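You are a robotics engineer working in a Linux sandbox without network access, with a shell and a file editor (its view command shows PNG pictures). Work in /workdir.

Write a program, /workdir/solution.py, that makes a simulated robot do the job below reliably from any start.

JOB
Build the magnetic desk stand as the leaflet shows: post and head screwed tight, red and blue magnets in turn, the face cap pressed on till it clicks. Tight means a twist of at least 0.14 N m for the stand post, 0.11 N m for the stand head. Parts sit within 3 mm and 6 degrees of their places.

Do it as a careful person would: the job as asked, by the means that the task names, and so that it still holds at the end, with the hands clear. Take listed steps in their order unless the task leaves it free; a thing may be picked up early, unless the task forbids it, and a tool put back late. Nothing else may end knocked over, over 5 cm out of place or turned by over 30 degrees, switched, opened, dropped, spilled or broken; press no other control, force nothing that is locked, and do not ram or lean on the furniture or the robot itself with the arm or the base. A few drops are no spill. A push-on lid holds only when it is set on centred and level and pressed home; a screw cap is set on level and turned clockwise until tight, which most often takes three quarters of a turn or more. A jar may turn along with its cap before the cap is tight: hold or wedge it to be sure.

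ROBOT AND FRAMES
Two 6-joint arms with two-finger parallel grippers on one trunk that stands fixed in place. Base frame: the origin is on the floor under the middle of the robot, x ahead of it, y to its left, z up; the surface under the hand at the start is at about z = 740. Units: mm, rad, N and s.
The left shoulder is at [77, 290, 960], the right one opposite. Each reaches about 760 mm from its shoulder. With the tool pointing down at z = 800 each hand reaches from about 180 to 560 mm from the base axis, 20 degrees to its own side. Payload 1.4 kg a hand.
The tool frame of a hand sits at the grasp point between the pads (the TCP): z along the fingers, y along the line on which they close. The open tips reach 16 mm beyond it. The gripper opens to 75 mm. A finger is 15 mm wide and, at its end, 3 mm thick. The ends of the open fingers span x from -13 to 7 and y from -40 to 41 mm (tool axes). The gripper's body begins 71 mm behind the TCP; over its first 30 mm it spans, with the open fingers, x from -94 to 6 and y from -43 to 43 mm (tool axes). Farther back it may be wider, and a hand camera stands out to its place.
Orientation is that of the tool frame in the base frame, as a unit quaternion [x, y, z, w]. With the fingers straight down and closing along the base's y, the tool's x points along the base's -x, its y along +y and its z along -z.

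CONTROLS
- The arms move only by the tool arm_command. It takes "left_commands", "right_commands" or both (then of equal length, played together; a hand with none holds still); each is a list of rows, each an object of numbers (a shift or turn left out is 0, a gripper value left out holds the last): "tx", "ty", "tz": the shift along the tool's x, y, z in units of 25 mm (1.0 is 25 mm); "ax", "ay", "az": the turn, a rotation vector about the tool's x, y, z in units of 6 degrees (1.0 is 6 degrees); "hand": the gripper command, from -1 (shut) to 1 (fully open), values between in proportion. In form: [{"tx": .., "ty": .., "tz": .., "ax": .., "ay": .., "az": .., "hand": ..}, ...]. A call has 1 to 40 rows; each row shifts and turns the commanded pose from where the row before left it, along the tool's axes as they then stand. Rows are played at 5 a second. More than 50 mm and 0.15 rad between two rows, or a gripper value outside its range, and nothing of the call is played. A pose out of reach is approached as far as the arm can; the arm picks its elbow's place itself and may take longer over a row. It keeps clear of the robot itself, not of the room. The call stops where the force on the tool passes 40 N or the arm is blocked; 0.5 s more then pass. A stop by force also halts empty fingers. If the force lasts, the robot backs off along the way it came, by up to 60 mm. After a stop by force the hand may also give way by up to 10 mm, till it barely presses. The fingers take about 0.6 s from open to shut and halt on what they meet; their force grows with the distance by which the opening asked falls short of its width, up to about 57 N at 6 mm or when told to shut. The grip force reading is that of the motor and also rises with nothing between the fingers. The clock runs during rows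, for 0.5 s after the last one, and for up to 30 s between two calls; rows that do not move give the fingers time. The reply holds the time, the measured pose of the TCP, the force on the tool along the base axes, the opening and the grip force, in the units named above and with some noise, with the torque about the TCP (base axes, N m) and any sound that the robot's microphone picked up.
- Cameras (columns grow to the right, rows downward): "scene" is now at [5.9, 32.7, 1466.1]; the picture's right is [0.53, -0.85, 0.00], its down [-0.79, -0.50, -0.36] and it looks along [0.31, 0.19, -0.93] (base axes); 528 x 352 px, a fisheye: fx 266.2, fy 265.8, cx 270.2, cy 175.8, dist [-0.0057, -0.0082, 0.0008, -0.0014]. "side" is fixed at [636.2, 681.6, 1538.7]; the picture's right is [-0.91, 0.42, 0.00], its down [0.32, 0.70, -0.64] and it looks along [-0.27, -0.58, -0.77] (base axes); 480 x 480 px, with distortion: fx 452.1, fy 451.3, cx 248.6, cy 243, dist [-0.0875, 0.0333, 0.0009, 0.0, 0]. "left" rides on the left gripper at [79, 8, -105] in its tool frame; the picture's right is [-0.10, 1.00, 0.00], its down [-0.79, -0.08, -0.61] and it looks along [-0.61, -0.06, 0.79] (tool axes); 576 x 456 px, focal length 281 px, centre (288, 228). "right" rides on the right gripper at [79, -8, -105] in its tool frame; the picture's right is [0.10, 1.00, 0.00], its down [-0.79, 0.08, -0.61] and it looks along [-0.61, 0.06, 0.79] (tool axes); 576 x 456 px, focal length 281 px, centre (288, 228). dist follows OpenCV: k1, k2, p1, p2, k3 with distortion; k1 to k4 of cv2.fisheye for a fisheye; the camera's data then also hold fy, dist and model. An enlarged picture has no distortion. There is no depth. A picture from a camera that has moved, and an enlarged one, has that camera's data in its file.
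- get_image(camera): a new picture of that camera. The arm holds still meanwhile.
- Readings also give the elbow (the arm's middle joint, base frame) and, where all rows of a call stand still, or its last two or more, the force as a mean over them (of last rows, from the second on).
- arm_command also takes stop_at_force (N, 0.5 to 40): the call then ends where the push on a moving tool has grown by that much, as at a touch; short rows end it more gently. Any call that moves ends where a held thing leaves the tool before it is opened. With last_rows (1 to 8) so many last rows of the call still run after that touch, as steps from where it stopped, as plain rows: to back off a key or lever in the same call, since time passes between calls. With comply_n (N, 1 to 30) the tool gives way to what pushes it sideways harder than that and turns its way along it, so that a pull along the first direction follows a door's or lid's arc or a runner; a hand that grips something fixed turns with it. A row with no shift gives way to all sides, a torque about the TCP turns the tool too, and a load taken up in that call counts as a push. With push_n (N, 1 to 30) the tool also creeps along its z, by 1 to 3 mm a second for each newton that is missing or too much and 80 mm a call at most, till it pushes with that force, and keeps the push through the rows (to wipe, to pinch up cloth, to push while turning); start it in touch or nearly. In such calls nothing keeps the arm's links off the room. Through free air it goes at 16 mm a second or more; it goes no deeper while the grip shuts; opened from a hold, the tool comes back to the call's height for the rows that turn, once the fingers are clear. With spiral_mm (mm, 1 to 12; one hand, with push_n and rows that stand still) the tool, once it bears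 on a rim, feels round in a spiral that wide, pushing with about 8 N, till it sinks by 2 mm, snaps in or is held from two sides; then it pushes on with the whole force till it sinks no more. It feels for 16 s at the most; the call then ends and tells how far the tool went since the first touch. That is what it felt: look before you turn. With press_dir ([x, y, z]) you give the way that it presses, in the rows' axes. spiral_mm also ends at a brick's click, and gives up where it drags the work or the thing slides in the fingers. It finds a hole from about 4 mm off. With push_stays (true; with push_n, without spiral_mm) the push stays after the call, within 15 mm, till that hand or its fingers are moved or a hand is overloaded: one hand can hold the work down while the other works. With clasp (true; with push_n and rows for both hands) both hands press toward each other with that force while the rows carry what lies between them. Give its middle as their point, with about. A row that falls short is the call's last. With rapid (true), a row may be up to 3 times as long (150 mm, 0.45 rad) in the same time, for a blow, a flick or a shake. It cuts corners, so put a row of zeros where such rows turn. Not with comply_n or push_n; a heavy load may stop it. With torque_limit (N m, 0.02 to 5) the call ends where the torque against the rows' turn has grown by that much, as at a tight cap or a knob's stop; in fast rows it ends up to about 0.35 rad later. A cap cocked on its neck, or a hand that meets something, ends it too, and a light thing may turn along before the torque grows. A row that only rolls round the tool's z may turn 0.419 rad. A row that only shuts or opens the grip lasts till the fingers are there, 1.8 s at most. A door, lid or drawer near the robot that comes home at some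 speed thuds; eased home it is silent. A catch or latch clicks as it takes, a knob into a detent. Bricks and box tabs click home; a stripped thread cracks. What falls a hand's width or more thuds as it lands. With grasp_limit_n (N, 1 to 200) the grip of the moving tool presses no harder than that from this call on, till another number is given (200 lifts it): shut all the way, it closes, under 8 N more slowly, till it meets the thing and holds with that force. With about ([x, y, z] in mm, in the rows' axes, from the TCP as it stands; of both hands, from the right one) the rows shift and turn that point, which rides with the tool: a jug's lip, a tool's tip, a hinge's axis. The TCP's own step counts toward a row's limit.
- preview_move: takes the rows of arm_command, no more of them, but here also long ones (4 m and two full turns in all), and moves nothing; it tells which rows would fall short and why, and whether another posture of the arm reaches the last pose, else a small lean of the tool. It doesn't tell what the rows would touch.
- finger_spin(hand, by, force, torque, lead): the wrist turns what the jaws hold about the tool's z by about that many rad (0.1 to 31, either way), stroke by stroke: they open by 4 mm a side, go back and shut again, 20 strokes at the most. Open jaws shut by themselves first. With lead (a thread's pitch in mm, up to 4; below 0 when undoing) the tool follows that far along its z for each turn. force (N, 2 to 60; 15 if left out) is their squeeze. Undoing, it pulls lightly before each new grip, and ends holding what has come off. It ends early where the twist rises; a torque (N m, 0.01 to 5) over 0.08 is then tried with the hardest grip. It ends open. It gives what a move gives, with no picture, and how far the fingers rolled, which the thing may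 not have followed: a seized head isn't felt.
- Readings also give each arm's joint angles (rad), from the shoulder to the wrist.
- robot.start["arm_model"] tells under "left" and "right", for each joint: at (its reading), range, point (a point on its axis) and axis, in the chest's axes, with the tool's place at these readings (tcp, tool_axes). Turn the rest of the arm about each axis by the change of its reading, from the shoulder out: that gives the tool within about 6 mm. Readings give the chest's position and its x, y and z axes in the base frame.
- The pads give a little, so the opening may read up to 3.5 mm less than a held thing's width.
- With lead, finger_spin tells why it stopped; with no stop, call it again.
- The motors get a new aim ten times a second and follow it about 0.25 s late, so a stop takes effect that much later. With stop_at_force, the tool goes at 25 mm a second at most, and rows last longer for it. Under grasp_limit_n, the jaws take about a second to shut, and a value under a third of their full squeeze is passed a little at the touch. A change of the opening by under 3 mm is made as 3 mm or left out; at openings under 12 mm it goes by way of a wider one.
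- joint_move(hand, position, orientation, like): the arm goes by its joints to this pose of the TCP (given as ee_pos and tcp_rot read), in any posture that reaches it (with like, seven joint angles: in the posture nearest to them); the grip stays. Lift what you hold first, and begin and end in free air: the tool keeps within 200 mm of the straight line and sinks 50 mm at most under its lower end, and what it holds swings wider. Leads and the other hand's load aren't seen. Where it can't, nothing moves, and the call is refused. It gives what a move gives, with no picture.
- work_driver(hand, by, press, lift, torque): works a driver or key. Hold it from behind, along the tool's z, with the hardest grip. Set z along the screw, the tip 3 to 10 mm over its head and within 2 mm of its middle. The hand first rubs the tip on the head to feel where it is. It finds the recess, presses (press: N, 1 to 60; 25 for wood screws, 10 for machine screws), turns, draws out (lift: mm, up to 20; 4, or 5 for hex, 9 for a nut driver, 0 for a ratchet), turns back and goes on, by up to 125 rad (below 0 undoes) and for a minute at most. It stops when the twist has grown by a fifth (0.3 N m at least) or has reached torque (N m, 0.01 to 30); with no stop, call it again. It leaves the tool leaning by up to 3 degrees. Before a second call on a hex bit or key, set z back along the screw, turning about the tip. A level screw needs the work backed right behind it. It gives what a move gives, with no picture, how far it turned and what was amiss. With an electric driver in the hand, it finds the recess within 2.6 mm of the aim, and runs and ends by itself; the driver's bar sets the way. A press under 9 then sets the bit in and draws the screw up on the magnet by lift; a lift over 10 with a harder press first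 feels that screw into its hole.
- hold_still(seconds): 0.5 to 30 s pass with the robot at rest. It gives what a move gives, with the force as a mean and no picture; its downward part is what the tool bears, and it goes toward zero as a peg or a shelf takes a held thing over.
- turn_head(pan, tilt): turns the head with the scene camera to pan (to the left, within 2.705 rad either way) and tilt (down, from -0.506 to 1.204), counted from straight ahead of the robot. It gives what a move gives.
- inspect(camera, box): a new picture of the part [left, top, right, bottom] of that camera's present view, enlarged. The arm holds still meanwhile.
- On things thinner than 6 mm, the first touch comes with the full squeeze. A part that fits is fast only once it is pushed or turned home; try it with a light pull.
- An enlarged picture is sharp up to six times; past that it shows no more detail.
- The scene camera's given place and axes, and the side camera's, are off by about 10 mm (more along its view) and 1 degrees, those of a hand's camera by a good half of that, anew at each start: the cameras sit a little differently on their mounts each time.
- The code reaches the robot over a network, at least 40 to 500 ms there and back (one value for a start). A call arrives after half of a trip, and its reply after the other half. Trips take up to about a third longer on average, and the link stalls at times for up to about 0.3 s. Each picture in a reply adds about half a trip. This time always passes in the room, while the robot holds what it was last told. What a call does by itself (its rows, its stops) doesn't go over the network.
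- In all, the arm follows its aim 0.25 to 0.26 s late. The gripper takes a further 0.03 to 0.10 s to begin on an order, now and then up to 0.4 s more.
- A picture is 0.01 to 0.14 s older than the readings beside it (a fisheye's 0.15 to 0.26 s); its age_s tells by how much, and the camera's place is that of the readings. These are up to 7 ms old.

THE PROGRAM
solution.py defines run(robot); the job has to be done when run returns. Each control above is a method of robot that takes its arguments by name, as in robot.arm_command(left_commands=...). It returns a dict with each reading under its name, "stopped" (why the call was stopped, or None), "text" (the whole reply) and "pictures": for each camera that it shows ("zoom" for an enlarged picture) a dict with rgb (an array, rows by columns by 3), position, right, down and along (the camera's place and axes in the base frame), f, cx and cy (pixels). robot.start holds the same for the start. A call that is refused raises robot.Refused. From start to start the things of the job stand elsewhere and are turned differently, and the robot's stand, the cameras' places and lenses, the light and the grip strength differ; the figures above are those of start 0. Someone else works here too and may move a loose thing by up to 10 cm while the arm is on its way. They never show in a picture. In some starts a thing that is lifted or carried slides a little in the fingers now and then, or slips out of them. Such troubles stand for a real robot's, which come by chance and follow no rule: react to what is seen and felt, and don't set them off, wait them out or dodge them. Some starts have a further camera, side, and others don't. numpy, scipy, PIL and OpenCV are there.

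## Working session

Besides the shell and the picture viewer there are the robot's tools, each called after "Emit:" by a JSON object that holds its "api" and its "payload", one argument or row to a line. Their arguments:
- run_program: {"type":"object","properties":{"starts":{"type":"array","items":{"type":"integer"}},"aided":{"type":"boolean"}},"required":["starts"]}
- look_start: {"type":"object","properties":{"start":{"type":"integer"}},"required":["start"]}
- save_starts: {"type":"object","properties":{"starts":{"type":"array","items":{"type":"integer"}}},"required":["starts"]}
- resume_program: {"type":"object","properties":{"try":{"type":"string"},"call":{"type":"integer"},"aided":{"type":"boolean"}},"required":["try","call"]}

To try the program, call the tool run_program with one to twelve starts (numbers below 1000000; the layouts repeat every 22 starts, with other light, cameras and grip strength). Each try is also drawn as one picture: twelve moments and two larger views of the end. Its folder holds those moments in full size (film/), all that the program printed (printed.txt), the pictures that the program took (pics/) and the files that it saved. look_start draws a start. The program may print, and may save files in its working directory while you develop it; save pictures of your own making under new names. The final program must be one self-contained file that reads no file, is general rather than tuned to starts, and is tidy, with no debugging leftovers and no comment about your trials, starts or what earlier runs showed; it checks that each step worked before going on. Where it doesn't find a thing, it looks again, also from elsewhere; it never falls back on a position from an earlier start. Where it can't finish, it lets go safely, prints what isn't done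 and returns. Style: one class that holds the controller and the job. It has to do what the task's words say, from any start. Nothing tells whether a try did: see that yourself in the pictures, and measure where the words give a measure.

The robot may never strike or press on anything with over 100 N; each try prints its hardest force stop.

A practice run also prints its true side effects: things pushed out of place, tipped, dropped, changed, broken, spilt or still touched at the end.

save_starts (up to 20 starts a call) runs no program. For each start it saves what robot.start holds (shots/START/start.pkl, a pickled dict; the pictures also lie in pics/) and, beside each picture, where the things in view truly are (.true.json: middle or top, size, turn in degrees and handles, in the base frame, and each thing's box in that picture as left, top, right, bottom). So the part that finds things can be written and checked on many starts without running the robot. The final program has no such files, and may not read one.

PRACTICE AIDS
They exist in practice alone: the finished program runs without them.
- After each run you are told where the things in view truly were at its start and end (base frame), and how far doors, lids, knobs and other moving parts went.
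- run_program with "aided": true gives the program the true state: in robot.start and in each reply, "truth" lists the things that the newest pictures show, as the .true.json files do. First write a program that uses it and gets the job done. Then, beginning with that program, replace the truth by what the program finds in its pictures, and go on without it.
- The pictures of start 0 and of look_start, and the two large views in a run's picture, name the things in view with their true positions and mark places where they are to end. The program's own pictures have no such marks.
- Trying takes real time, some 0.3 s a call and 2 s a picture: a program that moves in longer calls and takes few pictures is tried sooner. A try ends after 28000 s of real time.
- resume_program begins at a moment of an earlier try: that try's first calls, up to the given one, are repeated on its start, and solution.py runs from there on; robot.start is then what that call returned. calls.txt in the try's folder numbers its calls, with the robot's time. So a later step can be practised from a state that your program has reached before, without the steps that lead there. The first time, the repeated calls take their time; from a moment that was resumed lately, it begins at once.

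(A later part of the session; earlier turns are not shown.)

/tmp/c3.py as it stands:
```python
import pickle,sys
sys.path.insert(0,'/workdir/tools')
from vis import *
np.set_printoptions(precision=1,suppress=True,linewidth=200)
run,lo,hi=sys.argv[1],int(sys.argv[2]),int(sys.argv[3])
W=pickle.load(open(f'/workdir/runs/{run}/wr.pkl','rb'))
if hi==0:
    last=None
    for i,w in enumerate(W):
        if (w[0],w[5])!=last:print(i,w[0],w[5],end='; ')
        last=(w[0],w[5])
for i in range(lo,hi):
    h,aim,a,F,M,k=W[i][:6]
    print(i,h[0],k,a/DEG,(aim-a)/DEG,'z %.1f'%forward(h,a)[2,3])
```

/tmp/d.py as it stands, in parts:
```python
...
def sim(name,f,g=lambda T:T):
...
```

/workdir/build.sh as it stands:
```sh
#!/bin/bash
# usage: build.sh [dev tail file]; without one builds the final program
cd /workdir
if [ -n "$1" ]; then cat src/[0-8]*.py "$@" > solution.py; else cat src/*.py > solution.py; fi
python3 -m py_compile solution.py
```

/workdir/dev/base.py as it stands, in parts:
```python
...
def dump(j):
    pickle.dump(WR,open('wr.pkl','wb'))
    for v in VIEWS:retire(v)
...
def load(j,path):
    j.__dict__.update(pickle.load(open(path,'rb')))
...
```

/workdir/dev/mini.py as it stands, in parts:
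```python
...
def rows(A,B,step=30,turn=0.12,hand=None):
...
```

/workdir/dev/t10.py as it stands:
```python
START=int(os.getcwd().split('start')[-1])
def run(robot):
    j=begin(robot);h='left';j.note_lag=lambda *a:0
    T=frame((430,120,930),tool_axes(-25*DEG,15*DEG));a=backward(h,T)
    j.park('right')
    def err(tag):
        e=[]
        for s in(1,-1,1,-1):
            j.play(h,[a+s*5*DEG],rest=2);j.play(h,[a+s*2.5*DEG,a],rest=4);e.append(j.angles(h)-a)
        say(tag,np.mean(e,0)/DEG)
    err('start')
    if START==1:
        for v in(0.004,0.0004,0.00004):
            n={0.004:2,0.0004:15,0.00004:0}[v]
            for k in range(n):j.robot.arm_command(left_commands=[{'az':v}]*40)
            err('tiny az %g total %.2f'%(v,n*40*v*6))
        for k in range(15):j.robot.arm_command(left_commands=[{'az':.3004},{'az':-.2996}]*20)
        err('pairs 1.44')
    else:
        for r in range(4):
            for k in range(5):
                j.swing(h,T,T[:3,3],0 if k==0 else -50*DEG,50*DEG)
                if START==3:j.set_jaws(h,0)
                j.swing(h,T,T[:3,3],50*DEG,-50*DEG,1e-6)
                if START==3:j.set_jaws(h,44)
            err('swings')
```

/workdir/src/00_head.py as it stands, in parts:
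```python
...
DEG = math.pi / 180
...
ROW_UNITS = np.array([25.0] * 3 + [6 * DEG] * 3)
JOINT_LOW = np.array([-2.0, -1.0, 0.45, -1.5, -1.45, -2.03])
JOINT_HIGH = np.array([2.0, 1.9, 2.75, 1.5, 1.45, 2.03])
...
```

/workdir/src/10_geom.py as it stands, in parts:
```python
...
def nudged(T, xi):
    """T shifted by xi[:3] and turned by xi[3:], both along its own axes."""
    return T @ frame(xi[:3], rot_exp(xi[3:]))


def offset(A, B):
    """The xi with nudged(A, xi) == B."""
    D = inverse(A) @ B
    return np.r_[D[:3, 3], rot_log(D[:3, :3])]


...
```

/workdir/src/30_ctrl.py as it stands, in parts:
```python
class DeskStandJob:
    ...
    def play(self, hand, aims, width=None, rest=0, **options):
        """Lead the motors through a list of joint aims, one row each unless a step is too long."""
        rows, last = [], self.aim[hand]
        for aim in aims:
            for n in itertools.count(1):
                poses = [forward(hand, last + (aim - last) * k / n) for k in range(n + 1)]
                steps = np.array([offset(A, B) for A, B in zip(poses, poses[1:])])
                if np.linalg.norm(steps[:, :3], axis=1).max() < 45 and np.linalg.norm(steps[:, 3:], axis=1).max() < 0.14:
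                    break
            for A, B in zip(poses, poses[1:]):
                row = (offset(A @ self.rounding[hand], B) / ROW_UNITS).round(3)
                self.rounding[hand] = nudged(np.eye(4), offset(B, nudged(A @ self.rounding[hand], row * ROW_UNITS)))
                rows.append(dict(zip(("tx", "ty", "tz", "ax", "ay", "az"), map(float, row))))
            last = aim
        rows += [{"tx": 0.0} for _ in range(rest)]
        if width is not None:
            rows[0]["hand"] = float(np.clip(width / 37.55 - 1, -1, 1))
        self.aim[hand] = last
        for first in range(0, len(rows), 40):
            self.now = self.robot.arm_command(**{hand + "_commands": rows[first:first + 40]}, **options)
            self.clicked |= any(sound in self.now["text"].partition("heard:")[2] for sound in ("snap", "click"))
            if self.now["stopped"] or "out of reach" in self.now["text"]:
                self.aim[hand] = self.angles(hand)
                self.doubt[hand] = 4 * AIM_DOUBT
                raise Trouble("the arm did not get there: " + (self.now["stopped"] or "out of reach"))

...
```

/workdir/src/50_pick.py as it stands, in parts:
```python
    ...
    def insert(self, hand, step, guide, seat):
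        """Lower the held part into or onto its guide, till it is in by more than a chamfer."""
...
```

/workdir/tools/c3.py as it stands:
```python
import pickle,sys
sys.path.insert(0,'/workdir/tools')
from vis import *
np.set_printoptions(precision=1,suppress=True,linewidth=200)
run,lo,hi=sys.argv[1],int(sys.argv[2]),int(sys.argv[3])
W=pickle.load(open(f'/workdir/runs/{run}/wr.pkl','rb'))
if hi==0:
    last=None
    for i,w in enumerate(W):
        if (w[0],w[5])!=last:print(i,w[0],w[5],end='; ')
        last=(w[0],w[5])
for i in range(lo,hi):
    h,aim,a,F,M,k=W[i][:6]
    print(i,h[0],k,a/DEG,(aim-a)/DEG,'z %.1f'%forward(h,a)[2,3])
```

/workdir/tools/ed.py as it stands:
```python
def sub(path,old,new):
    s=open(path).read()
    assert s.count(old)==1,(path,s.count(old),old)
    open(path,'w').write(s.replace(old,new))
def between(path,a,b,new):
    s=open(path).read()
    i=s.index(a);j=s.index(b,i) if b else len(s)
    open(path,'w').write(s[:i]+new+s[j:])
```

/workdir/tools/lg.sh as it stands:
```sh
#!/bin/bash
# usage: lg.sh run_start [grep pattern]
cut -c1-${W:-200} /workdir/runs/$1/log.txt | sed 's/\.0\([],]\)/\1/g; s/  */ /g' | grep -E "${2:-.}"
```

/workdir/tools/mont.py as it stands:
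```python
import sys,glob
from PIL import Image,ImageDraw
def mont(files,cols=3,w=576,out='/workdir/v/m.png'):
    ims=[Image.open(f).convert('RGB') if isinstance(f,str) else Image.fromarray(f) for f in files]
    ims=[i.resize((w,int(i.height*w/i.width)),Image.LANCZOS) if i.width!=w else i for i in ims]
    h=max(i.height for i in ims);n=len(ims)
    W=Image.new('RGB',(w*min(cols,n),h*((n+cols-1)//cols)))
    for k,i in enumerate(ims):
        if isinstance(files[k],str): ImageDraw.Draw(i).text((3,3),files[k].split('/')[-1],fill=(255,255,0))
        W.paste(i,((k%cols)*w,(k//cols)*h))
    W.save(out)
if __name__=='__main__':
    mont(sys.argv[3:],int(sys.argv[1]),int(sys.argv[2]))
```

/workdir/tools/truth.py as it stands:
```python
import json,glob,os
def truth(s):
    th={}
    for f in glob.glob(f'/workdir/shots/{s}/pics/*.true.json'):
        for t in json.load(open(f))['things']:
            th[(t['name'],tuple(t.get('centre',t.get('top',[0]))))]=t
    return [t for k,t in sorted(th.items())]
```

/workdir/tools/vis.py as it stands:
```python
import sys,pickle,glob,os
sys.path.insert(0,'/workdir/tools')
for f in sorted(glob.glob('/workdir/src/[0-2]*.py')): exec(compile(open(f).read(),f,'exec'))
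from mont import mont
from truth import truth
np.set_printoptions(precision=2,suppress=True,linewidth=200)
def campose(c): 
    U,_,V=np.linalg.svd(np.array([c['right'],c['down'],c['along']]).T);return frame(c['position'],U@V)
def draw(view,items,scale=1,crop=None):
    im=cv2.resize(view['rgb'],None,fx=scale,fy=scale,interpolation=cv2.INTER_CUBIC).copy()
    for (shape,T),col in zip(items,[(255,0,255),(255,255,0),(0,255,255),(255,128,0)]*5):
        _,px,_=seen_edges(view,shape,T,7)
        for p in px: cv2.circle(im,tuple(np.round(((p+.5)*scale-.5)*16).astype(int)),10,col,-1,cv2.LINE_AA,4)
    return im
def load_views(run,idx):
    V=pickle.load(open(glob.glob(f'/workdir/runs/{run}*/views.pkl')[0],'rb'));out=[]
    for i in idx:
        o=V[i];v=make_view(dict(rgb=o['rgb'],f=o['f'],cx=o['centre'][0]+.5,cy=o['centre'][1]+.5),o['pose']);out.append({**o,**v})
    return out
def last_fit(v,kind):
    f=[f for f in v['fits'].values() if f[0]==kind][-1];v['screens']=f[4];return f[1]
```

```bash
cd /workdir && cat > /tmp/d2.py <<'EOF'
__name__='x';exec(open('/tmp/d.py').read())
print('obs [-4 2.8 -7.8 -.2 -.86 .2] [-16.5 3.6 -7 0 0 0]')
pr=lambda v,d:np.array([round(float(x),d) for x in v])
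sim('deg2',lambda T,r:nudged(T,np.r_[pr(r[:3]*25,1),pr(r[3:]*6,2)*DEG]))
sim('rad4',lambda T,r:nudged(T,np.r_[pr(r[:3]*25,1),pr(r[3:]*6*DEG,4)]))
EOF
python3 /tmp/d2.py
```

```text
obs [-4 2.8 -7.8 -.2 -.86 .2] [-16.5 3.6 -7 0 0 0]
deg2 [-3.95  3.28 -7.49 -0.11 -0.81  0.11] [-15.88   3.81  -6.73   0.03   0.17   0.12]
rad4 [-4.01  3.29 -7.32  0.38 -0.14 -0.12] [-15.78   3.89  -6.72  -0.51   0.15  -1.39]
```

```bash
cd /workdir && cat > /tmp/e.py <<'EOF'
import sys; sys.path.insert(0,'tools')
from ed import *
sub('src/30_ctrl.py','''                row = (offset(A @ self.rounding[hand], B) / ROW_UNITS).round(3)
                self.rounding[hand] = nudged(np.eye(4), offset(B, nudged(A @ self.rounding[hand], row * ROW_UNITS)))
                rows.append(dict(zip(("tx", "ty", "tz", "ax", "ay", "az"), map(float, row))))
''','''                row = (offset(A @ self.rounding[hand], B) / ROW_GRAIN).round() * ROW_GRAIN
                self.rounding[hand] = nudged(np.eye(4), offset(B, nudged(A @ self.rounding[hand], row)))
                rows.append(dict(zip(("tx", "ty", "tz", "ax", "ay", "az"), map(float, row / ROW_UNITS))))
''')
sub('src/00_head.py','''JOINT_LOW =''','''ROW_GRAIN = np.array([0.1] * 3 + [0.01 * DEG] * 3)                  # to which the robot rounds each row
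JOINT_LOW =''')
EOF
python3 /tmp/e.py; ./build.sh dev/base.py dev/t10.py; W=230 tools/lg.sh 030_start10 | grep -v "^ stroke\|^ watch" | tail -50
```

```text
 release red z 146.9 [-1.4, 1.8, 2.4]
SITS True red v169 stand 0.84 head 0.86 red 0.84 [-0.09 -0.39 0.17 0.61 0.24 -0. ] foot [333.7 86.45] -177.45 [([333, 100, 780], -178, 0)]
 see v170 red 0.77 [ 294.3 -226.75 751.94] tilt 0.06
 trim 12 False [1.03 8.64 5.24]
TROUBLE the red is not where it was v171 red 0.28
STOCK v173 cap(409,-226) red(294,-225) blue(491,-220) blue(234,-225) blue(202,8) # 1164
 see v174 red 0.79 [ 293.94 -225.66 751.95] tilt 0.05
 see v175 red 0.73 [ 294.27 -225.54 751.88] tilt 0.04
 trim 12 False [1.58 4.6 3.04]
PICK red right cost 13.81 pitch 15 lean 0 at [ 294. -225. 752.] calls 26 open 10.80 grasp [ 8.64 -0. 23.75] # 1193
 wiggle 5 red sank 4.2 of 4.2 [-0.8, -2.6, 3.4]
 release red z 147.2 [0.1, -3, 0.5]
SITS True red v180 stand 0.72 head 0.79 red 0.71 [-0.22 0.46 0.18 -0.34 -0.46 0. ] foot [333.72 92.85] -177.22 [([333, 100, 780], -178, 0)]
 see v181 red 0.88 red 0.41 [ 237.16 -226.45 752.24] tilt 0.09
 see v182 red 0.82 [ 237.01 -226.12 752.27] tilt 0.16
PICK blue left cost 37.10 pitch 25 lean 0 at [ 234. -226. 752.] calls 12 open 10.60 grasp [ 5.59 -0. 21.56] # 1242
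 wiggle 5 blue sank 1.2 of 2.3 [-1.2, 2, 4.7]
 wiggle 5 blue sank 0.0 of 1.7 [-0.7, 1.5, 5.9]
 wiggle 5 blue sank 2.1 of 4.1 [0.8, 0.9, 3.5]
 wiggle 5 blue sank 0.6 of 2.0 [-1.2, 2.7, 6.2]
 wiggle 5 blue sank 0.9 of 2.5 [0.2, 1, 4.4]
TROUBLE the blue does not go in v191 red 0.71 stand 0.72 head 0.86
 release blue z -1.0 [-0.6, 2.7, 3.6]
SETDOWN left [316.68 -40.28 752. ] # 1311
STOCK v193 cap(409,-226) blue(491,-220) blue(315,-37) blue(202,8) # 1320
 see v194 red 0.70 red 0.70 [315.16 -38.34 751.77] tilt 0.03
 see v195 red 0.69 [314.1 -37.86 751.68] tilt 0.06
PICK blue right cost 30.59 pitch 15 lean 0 at [316. -37. 752.] calls 8 open 10.80 grasp [ 3.97 -0. 21.94] # 1331
 wiggle 5 blue sank 4.1 of 4.2 [-2.4, -4.5, 0.3]
 release blue z 147.6 [-2.4, -5.8, 0.1]
SITS True blue v200 stand 0.56 head 0.80 red 0.63 [-0.02 -0.08 0.25 0.55 0.17 -0. ] foot [334.26 92.38] -176.97 [([333, 100, 780], -178, 0)]
 see v201 red 0.82 [204.1 11.36 751.93] tilt 0.02
TROUBLE the blue is not where it was v202 red 0.05
STOCK v204 cap(409,-226) blue(491,-220) blue(202,8) # 1385
 see v205 red 0.83 [203.9 11.41 751.93] tilt 0.02
TROUBLE the blue is not where it was v206 red 0.06
STOCK v208 cap(409,-226) blue(491,-220) blue(202,8) # 1403
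 see v209 red 0.83 [203.73 10.87 751.95] tilt 0.05
TROUBLE the blue is not where it was v210 red 0.08
STOCK v212 cap(409,-226) blue(491,-220) blue(202,8) # 1421
 see v213 red 0.75 [203.85 10.8 751.98] tilt 0.04
TROUBLE the blue is not where it was v214 red 0.05
STOCK v216 cap(409,-226) blue(491,-220) blue(202,8) # 1439
 see v217 red 0.67 [203.53 10.9 751.93] tilt 0.03
TROUBLE the blue is not where it was v218 red 0.08
STOCK v220 cap(409,-226) blue(491,-220) blue(202,8) # 1457
 see v221 red 0.81 [203.47 10.9 751.95] tilt 0.05
TROUBLE the blue is not where it was v222 red 0.07
TROUBLE the blue is not where it was v222 red 0.07
lag [0.26 1.33 0.89 0.61 0.66 0.65] [0.45 1.29 0.92 0.64 0.77 0.71] kick [1. 2.78 2. 1.44 0.85 2.32 1. 2.53 2. 1.1 0.89 1.3 ]
```

Emit:
{"api": "run_program", "payload": {
  "starts": [2],
  "aided": true
}}

```text
start 2: the program ran to its end; ended at 290 s after 82 calls; force stops 0; side effects: none; picture: runs/033_start2/film.png
truly, at the start (base frame, mm): ballast weight middle [295.0, 235.0, 759.0], turned -87.0 degrees; ballast weight middle [360.0, 235.0, 759.0], turned -94.0 degrees; foot cover middle [409.0, 428.0, 764.0], turned -118.0 degrees; trim ring middle [315.0, 365.0, 757.0], turned -90.0 degrees; red magnet middle [442.0, 176.0, 758.0], turned 128.0 degrees; blue magnet middle [247.0, 145.0, 758.0], turned -106.0 degrees; red magnet middle [299.0, -120.0, 758.0], turned -17.0 degrees; blue magnet middle [261.0, 15.0, 758.0], turned -84.0 degrees; red magnet middle [350.0, -166.0, 758.0], turned -90.0 degrees; blue magnet middle [290.0, -166.0, 758.0], turned -90.0 degrees; stand post middle [465.0, 235.0, 800.0], turned -90.0 degrees; stand head middle [221.0, 80.0, 755.0], turned 62.0 degrees; face cap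 middle [465.0, -165.0, 760.0], turned -90.0 degrees; stand foot middle [430.0, 100.0, 780.0], turned -90.0 degrees; desk stand pallet middle [390.0, 100.0, 751.0], turned -90.0 degrees; desk stand leaflet middle [708.0, 95.0, 873.0], turned -84.0 degrees
truly, at the end (base frame, mm): ballast weight middle [295.0, 235.0, 759.0], turned -87.0 degrees; ballast weight middle [360.0, 235.0, 759.0], turned -94.0 degrees; foot cover middle [409.0, 428.0, 764.0], turned -118.0 degrees; trim ring middle [315.0, 365.0, 757.0], turned -90.0 degrees; red magnet middle [442.0, 176.0, 758.0], turned 128.0 degrees; blue magnet middle [247.0, 145.0, 758.0], turned -106.0 degrees; red magnet middle [299.0, -120.0, 758.0], turned -17.0 degrees; blue magnet middle [261.0, 15.0, 758.0], turned -84.0 degrees; blue magnet middle [290.0, -166.0, 758.0], turned -90.0 degrees; stand post middle [465.0, 235.0, 800.0], turned -90.0 degrees; stand head middle [221.0, 80.0, 755.0], turned 62.0 degrees; face cap middle [465.0, -165.0, 760.0], turned -90.0 degrees; stand foot middle [430.0, 100.0, 780.0], turned -90.0 degrees; desk stand pallet middle [390.0, 100.0, 751.0], turned -90.0 degrees; desk stand leaflet middle [708.0, 95.0, 873.0], turned -84.0 degrees
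```

```bash
cd /workdir && cat runs/033_start2/log.txt; python3 tools/mont.py 2 560 runs/030_start10/v/201.jpg runs/030_start10/v/202.jpg runs/030_start10/v/170.jpg runs/030_start10/v/171.jpg; python3 tools/c3.py 030_start10 0 0 | tail -8
```

```text
start [ 0.08  0.26  0.07 -0.04 -0.01  0.03]
swings [-0.06  0.15  0.25 -0.12  0.   -0.11]
swings [-0.03  0.16  0.07 -0.08 -0.07  0.06]
swings [-0.01  0.18  0.22 -0.05 -0.08 -0.04]
swings [ 0.01  0.19  0.22 -0.02  0.01  0.03]
0 left None; 2 right None; 24 left None; 56 left ballast; 69 left None; 84 left ballast; 87 left None; 96 left ballast; 109 left None; 119 left cover; 162 left None; 172 left ring; 237 left None; 259 left ring; 321 left None; 332 left ring; 394 left None; 406 left ring; 420 left None; 434 left post; 445 left None; 603 left head; 616 left None; 799 left red; 811 left None; 821 left red; 869 left None; 882 left red; 899 left None; 902 right None; 949 right red; 976 right None; 979 left None; 991 left blue; 1051 left None; 1055 right None; 1063 right blue; 1091 right None; 1094 left None; Traceback (most recent call last):
  File "/workdir/tools/mont.py", line 13, in <module>
    mont(sys.argv[3:],int(sys.argv[1]),int(sys.argv[2]))
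    ~~~~^^^^^^^^^^^^^^^^^^^^^^^^^^^^^^^^^^^^^^^^^^^^^^^^
  File "/workdir/tools/mont.py", line 4, in mont
    ims=[Image.open(f).convert('RGB') if isinstance(f,str) else Image.fromarray(f) for f in files]
         ~~~~~~~~~~^^^
    fp = builtins.open(filename, "rb")
FileNotFoundError: [Errno 2] No such file or directory: 'runs/030_start10/v/201.jpg'
```

View /workdir/v/m.png

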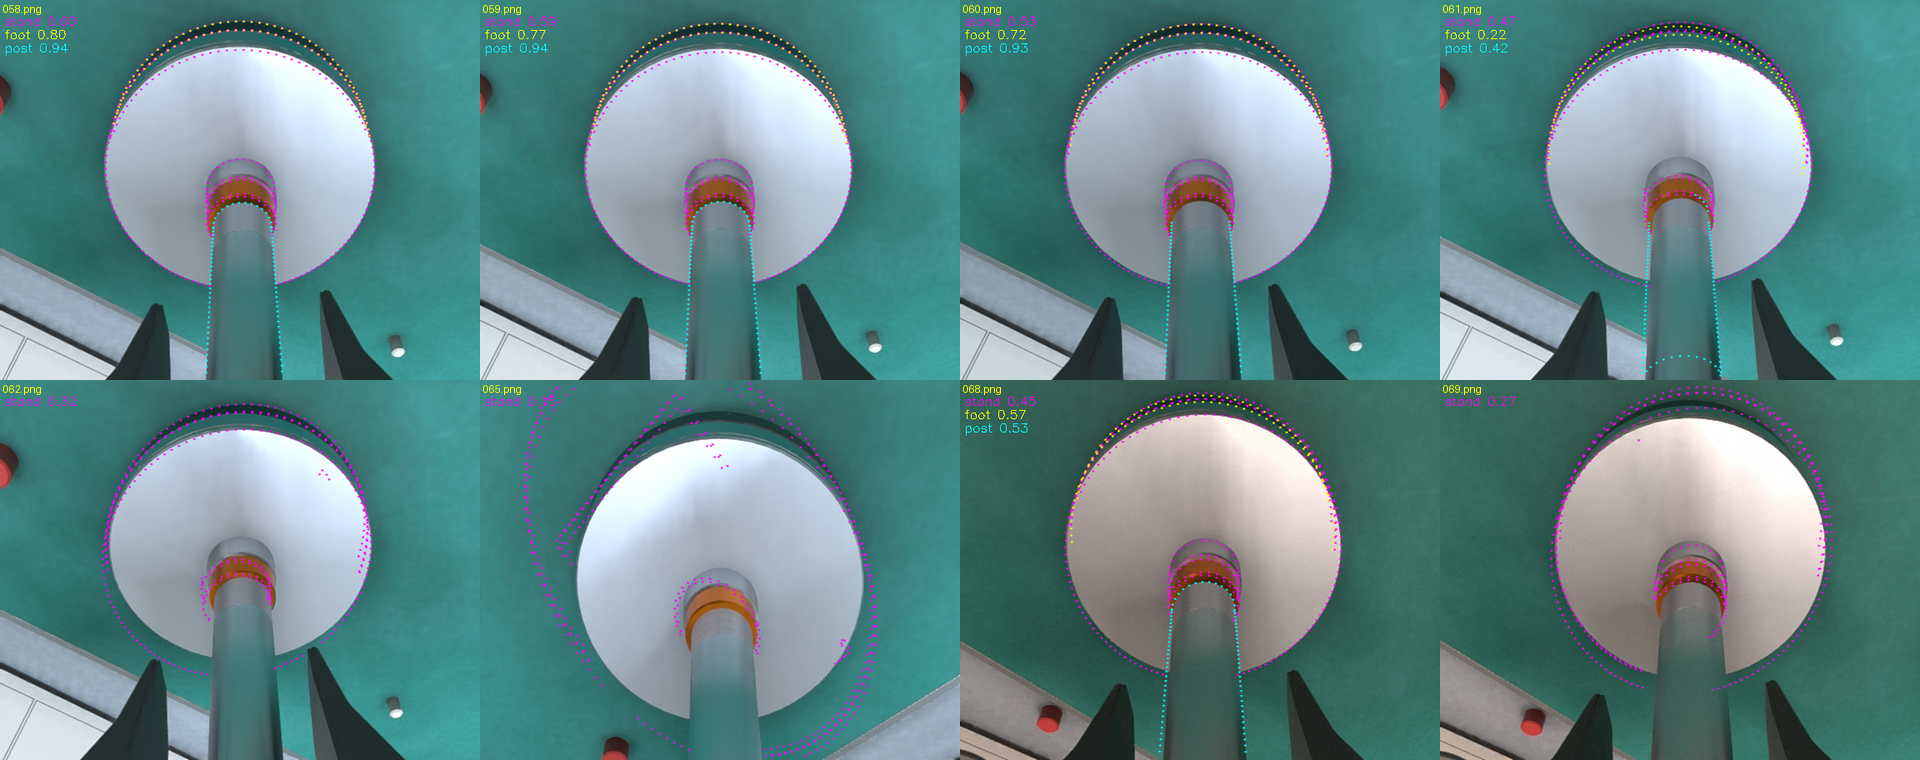

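```bash
cd /workdir && python3 tools/mont.py 4 420 runs/030_start10/v/201.png runs/030_start10/v/202.png runs/030_start10/v/205.png runs/030_start10/v/206.png; python3 tools/c3.py 030_start10 1094 1104
```

```text
1094 l None [-60.1  16.6  84.2  76.9  -2.1 -37.8] [-0.2  0.9 -0.8  0.2 -0.3 -0.8] z 985.4
1095 l None [-60.1  29.8 109.6  38.4  -1.9 -38.4] [ 0.4  0.7  0.9 -0.8  0.9 -0.2] z 801.4
1096 l None [-59.9  30.8 110.3  36.6  -1.8 -37.8] [ 0.5  1.3  0.7 -0.5  0.9  0.9] z 793.0
1097 l None [-59.8  30.7 110.3  36.9  -0.9 -37.8] [ 0.5 -0.2 -0.2 -0.3 -0.9  0. ] z 793.3
1098 l None [-59.8  30.8 110.2  37.   -1.4 -37.8] [ 0.4 -0.3 -0.2 -0.1  0.5 -0. ] z 793.6
1099 l None [-59.9  33.4 110.3  35.2  -1.6 -37.6] [ 0.5  1.  -0.3 -0.8 -0.8  0.7] z 778.2
1100 l None [-59.8  33.3 110.3  35.5  -1.6 -37.7] [ 0.4 -0.2 -0.2 -0.3 -0.   0.1] z 778.9
1101 l None [-59.8  33.3 110.3  35.5  -1.5 -37.7] [ 0.4 -0.2 -0.2  0.  -0.1  0. ] z 779.0
1102 l None [-59.8  26.1 110.1  40.7  -1.4 -37.6] [ 0.4 -1.6  0.   0.6 -0.1 -0.1] z 820.5
1103 l None [-59.4  13.4  87.   75.5  -1.4 -37.2] [ 0.1 -0.6 -1.   0.6  0.  -0.4] z 989.9
```

View /workdir/v/m.png

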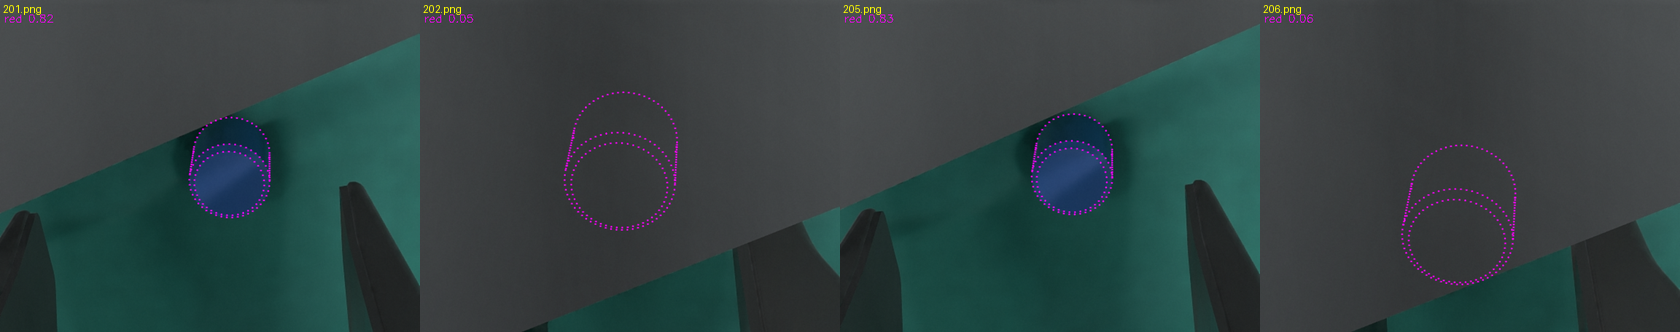

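```bash
cd /workdir && W=230 tools/lg.sh 030_start0 | grep -A22 "PICK cap" | head -40; for s in 7 21; do W=230 tools/lg.sh 030_start$s | grep -A10 "PICK cap"; done; W=230 tools/lg.sh 030_start6 | tail -12
```

```text
PICK cap right cost 4.18 pitch 20 lean 0 at [ 586. -230. 752.] calls 10 open 57.80 grasp [ 5.1 -0. 21.15] # 1023
 watch v155 cap 0.77 stand 0.76 head 0.81 guide [ 0.06 0.09 -1.87] held [ 2.5 0.16 21.92 0.96 -1.23 -0.59] grasp [ 4.19 0.1 20.4 ]
 watch v156 cap 0.78 stand 0.75 head 0.79 guide [ 0.07 0.08 -1.2 ] held [ 2.95 -1.27 14.98 0.34 -0.92 -0.58] grasp [ 4.38 0.09 20.09]
 watch v157 cap 0.72 stand 0.58 head 0.63 guide [-0.03 -0.01 0.36] held [-3.31 -0.22 -1.78 -0. 1.38 -0.13] grasp [ 4.54 0.03 19.86]
 release cap z 150.1 [0.8, 0.2, -0.1]
SITS False cap v158 stand 0.81 head 0.82 cap 0.25 [ 0.16 -0.14 0.46 -0.34 -1.46 0.01] foot [380.76 112.15] 1.05 [([361, 97, 780], 110, 0)]
SITS False cap v159 stand 0.73 head 0.73 cap 0.25 [ 0.05 -0.26 0.18 -0.11 -0.08 -0. ] foot [380.08 112.1 ] 1.01 [([361, 97, 780], 110, 0)]
SITS False cap v160 stand 0.77 head 0.78 cap 0.28 [ 0.42 -0.44 -0.06 0.05 -1.15 0.29] foot [377.95 113.2 ] 6.22 [([361, 97, 780], 110, 0)]
TROUBLE the cap does not sit right v160 stand 0.77 head 0.78 cap 0.28
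STOCK v162 cap(473,131)t16 # 1061
TROUBLE the cap is not where it was v163 cap 0.10
STOCK v165 # 1076
STOCK v166 # 1079
STOCK v167 # 1084
STOCK v168 # 1089
STOCK v169 cap(445,411)t20 # 1094
TROUBLE the cap is not where it was v170 cap 0.08
STOCK v172 cap(473,131)t16 # 1110
TROUBLE the cap is not where it was v173 cap 0.09
TROUBLE the stand is not seen v175 other 0.97 stand 0.34
TROUBLE the stand is not seen v177 other 0.97 stand 0.34
TROUBLE the stand is not seen v177 other 0.97 stand 0.34
lag [0.22 1.25 0.81 0.76 0.63 0.74] [0.33 1.24 0.93 0.7 0.64 0.82] kick [1. 2.28 2. 1.37 1.14 2.6 1. 2.75 2. 1.21 0.93 1.3 ]
PICK cap right cost 11.74 pitch 35 lean 0 at [ 551. -254. 752.] calls 10 open 57.60 grasp [ 7.55 0. 21.42] # 1131
 watch v143 cap 0.76 stand 0.69 head 0.82 guide [ 0.06 0.05 -1.16] held [ 0.2 -1.34 23.07 1.36 -0.96 -0.05] grasp [ 7.12 0.16 21.22]
 watch v144 cap 0.75 stand 0.71 head 0.79 guide [ 0.04 -0.01 -0.5 ] held [ 1.75 0.18 14.55 1.03 -1.07 -0.16] grasp [ 7.15 0.18 21.17]
 watch v145 cap 0.71 stand 0.41 head 0.48 guide [ 0.08 0.11 -0.11] held [ 1.11 2.38 0.7 0.58 0.27 -0.09] grasp [ 7.18 0.15 21.11]
 release cap z 150.2 [-2.9, -3.5, 0]
SITS True cap v146 stand 0.86 head 0.87 cap 0.77 [ 0.17 -0.23 -0.19 -0.08 0.24 0. ] foot [473.37 61.04] 6.19 [([487, 66, 780], -105, 0)]
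strokes 10.00 left [ 20. 19.97 -80.03]
strokes -4.00 right [50. 91.11 -8.89]
 steer miss [-0.16 -1.18 2.21 -0.26 -0.32 -0.37] at [-0.49 0.55 1.11 1.06 -0.03 -0.02] # 1153
 steer miss [-0.11 -1.11 2.21 -0.73 0.36 -0.07] at [-0.49 0.61 1.11 1. -0.03 -0.02] # 1154
 !call 1161 arm_command None ['heard: snap']
PICK cap right cost 8.96 pitch 30 lean 0 at [ 562. -308. 752.] calls 9 open 57.70 grasp [ 5.88 0. 21.62] # 1022
 watch v152 cap 0.73 stand 0.68 head 0.79 guide [ 0.01 -0.03 -0.1 ] held [-5.33 4.58 17.93 0.62 -0.42 0.46] grasp [ 5.01 -0.03 21.61]
 watch v153 cap 0.74 stand 0.68 head 0.76 guide [-0.03 -0.01 0.41] held [ 1.07 0.83 14.66 0.7 -0.7 -0.22] grasp [ 4.89 -0. 21.78]
 watch v154 cap 0.70 stand 0.80 head 0.80 guide [ 0. -0. -0.21] held [ 0.25 0.42 -0.44 -0.1 0.81 -0.14] grasp [ 4.84 0.02 21.89]
 release cap z 148.9 [-2.3, -1.1, -0.3]
SITS True cap v155 stand 0.85 head 0.86 cap 0.76 [ 0.03 0.11 0.04 -0.12 0.1 0. ] foot [539.29 -40.05] 8.81 [([542, -47, 780], -98, 0)]
strokes -9.00 left [ 50. 4.65 -75.35]
strokes -1.50 right [ 45. 78.48 -21.52]
 !call 1048 arm_command None ['heard: snap']
PRESSED 11 [[-0.4, 0.7, 7.2], [-1.4, -1.8, 13.1], [-2.4, -0.4, 18.9]] v156 stand 0.73 head 0.75
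DONE 1050
SETDOWN right [455.85 246.85 752. ] # 897
 see v139 red 0.77 [456.49 245.37 751.84] tilt 0.01
 see v140 red 0.72 [456.18 245.69 751.87] tilt 0.06
PICK blue left cost 40.99 pitch 30 lean 0 at [457. 248. 752.] calls 12 open 10.70 grasp [ 6.74 0. 21.4 ] # 914
 watch v141 red 0.74 stand 0.72 head 0.81 guide [-0.08 0.04 -0.18] held [-0.8 0.68 25.85 -0.35 -0.9 -0.02] grasp [ 6.06 -0.01 21.19]
 watch v142 red 0.73 stand 0.66 head 0.71 guide [-0.13 0.03 0.32] held [ 0.91 -0.01 8.99 0.23 0.15 -0.03] grasp [ 6.02 0.02 21.19]
 watch v143 red 0.74 stand 0.62 head 0.65 guide [-0.02 0.01 -0.55] held [ 0.27 -0.24 3.75 0.34 0.5 -0.06] grasp [ 5.99 0.02 21.19]
 wiggle 5 blue sank 3.1 of 3.5 [-1.1, 1, 4.3]
 watch v144 red 0.73 stand 0.60 head 0.62 guide [ 0.08 0.01 -1.47] held [-0.36 0.05 1.51 0.58 0.76 -0.1 ] grasp [ 5.98 0.01 21.2 ]
 release blue z 148.5 [-3.9, 1.9, 2.8]
SITS True blue v145 stand 0.62 head 0.73 red 0.65 [-0.18 0.04 0.31 0.03 -0.18 0. ] foot [584.35 85.8 ] -0.27 [([583, 98, 780], -96, 0)]
TROUBLE the cap is not where it was v146 cap 0.15
```

```bash
cd /workdir && ls runs/030_start6/v | tail -3; ls runs/030_start6/pics | tail -3; python3 tools/mont.py 3 560 runs/030_start0/v/{156,157,158,159,163}.png $(ls runs/030_start6/pics/*.png | tail -1)
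```

```text
ls: cannot access 'runs/030_start6/v': No such file or directory
ls: cannot access 'runs/030_start6/pics': No such file or directory
ls: cannot access 'runs/030_start6/pics/*.png': No such file or directory
```

View /workdir/v/m.png

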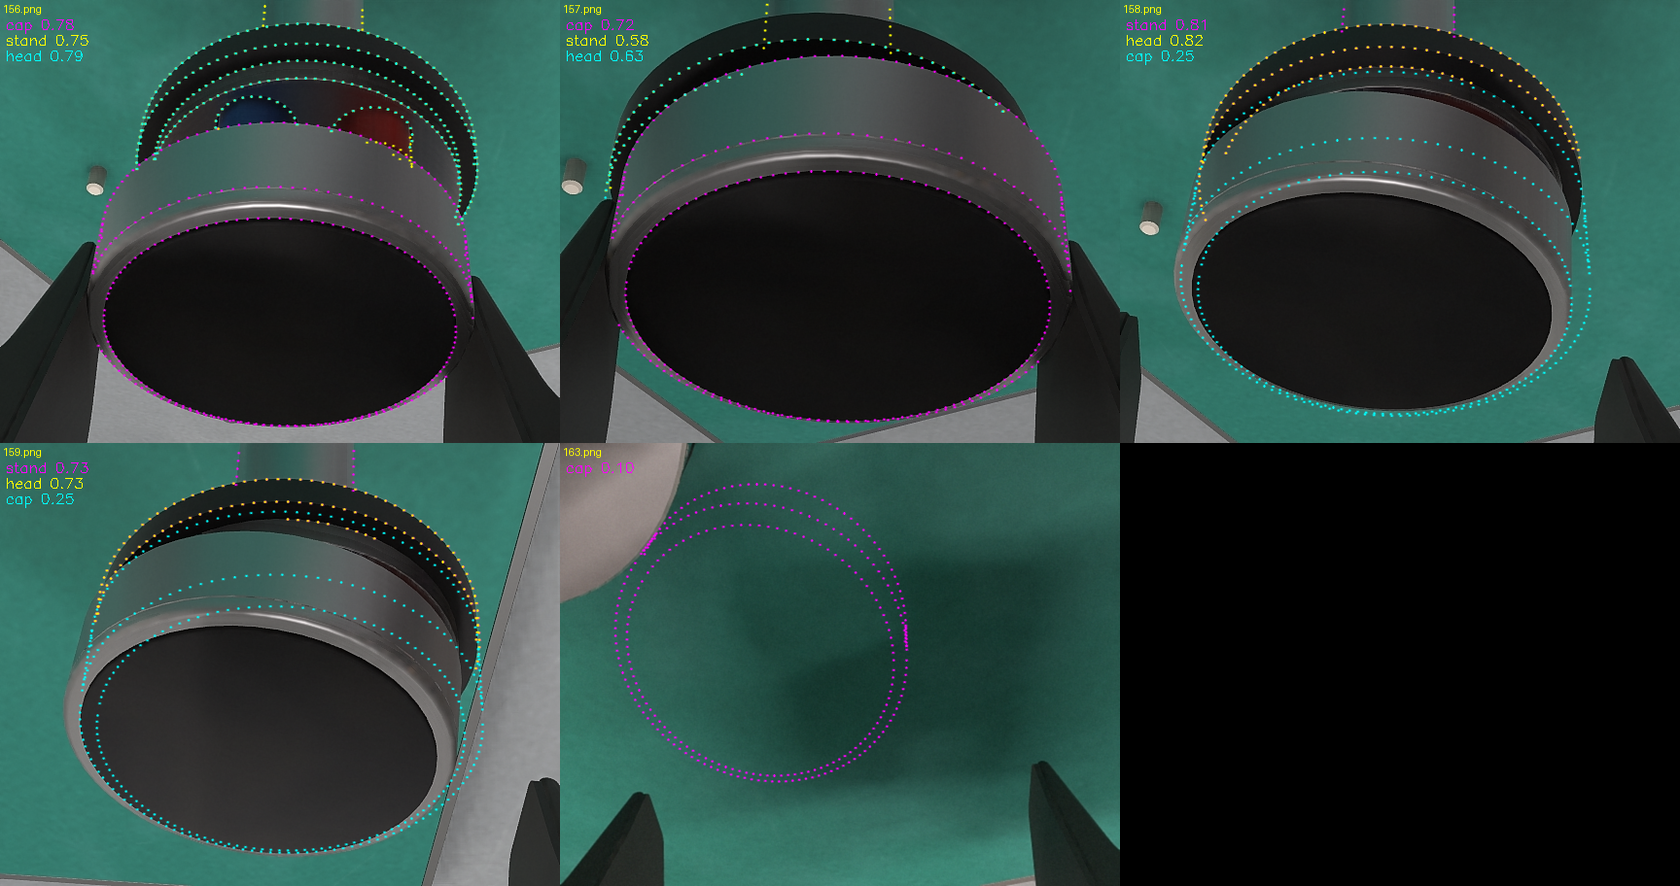

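```bash
cd /workdir && cat tools/vis.py | head -30; cat > /tmp/f.py <<'EOF'
import sys,pickle; sys.path.insert(0,'tools')
from vis import *
V=pickle.load(open('runs/030_start0/views.pkl','rb'))
for n in(156,157,158,159,160,162):
    v=V[n];pickle.dump(v,open('/tmp/v0_%d.pkl'%n,'wb'));print(n,v.keys(),[(k,f[2]) for k,f in v['fits'].items()])
del V
V=pickle.load(open('runs/030_start7/views.pkl','rb'))
for n in(144,145):
    v=V[n];pickle.dump(v,open('/tmp/v7_%d.pkl'%n,'wb'))
EOF
python3 /tmp/f.py
```

```text
import sys,pickle,glob,os
sys.path.insert(0,'/workdir/tools')
for f in sorted(glob.glob('/workdir/src/[0-2]*.py')): exec(compile(open(f).read(),f,'exec'))
from mont import mont
from truth import truth
np.set_printoptions(precision=2,suppress=True,linewidth=200)
def campose(c): 
    U,_,V=np.linalg.svd(np.array([c['right'],c['down'],c['along']]).T);return frame(c['position'],U@V)
def draw(view,items,scale=1,crop=None):
    im=cv2.resize(view['rgb'],None,fx=scale,fy=scale,interpolation=cv2.INTER_CUBIC).copy()
    for (shape,T),col in zip(items,[(255,0,255),(255,255,0),(0,255,255),(255,128,0)]*5):
        _,px,_=seen_edges(view,shape,T,7)
        for p in px: cv2.circle(im,tuple(np.round(((p+.5)*scale-.5)*16).astype(int)),10,col,-1,cv2.LINE_AA,4)
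    return im
def load_views(run,idx):
    V=pickle.load(open(glob.glob(f'/workdir/runs/{run}*/views.pkl')[0],'rb'));out=[]
    for i in idx:
        o=V[i];v=make_view(dict(rgb=o['rgb'],f=o['f'],cx=o['centre'][0]+.5,cy=o['centre'][1]+.5),o['pose']);out.append({**o,**v})
    return out
def last_fit(v,kind):
    f=[f for f in v['fits'].values() if f[0]==kind][-1];v['screens']=f[4];return f[1]Traceback (most recent call last):
  File "/tmp/f.py", line 3, in <module>
    V=pickle.load(open('runs/030_start0/views.pkl','rb'))
                  ~~~~^^^^^^^^^^^^^^^^^^^^^^^^^^^^^^^^^^
FileNotFoundError: [Errno 2] No such file or directory: 'runs/030_start0/views.pkl'
```

```bash
cd /workdir && ls -la runs/030_start0 | head -20; ls runs/030_start0/pics | tail -22; du -sh runs; df -h /workdir | tail -1; cat runs/030_start0/pics/$(ls runs/030_start0/pics | grep json | tail -1)
```

```text
total 1592
drwxr-xr-x  3 agent agent    4096 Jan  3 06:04 .
drwxr-xr-x 66 agent agent    4096 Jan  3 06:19 ..
-rw-r--r--  1 agent agent   26956 Jan  1  1970 calls.txt
-rw-r--r--  1 agent agent 1234475 Jan  1  1970 film.png
-rw-r--r--  1 agent agent   21689 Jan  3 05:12 log.txt
-rw-r--r--  1 agent agent     457 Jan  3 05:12 printed.txt
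-rw-r--r--  1 agent agent   96683 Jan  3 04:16 solution.py
-rw-r--r--  1 agent agent   19287 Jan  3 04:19 state_cal.pkl
drwxr-xr-x  2 agent agent    4096 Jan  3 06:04 v
-rw-r--r--  1 agent agent  201126 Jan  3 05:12 wr.pkl
390M	runs
/dev/vda        252G  1.9G   80G   3% /ls: cannot access 'runs/030_start0/pics': No such file or directory
ls: cannot access 'runs/030_start0/pics': No such file or directory
cat: runs/030_start0/pics/: No such file or directory
```

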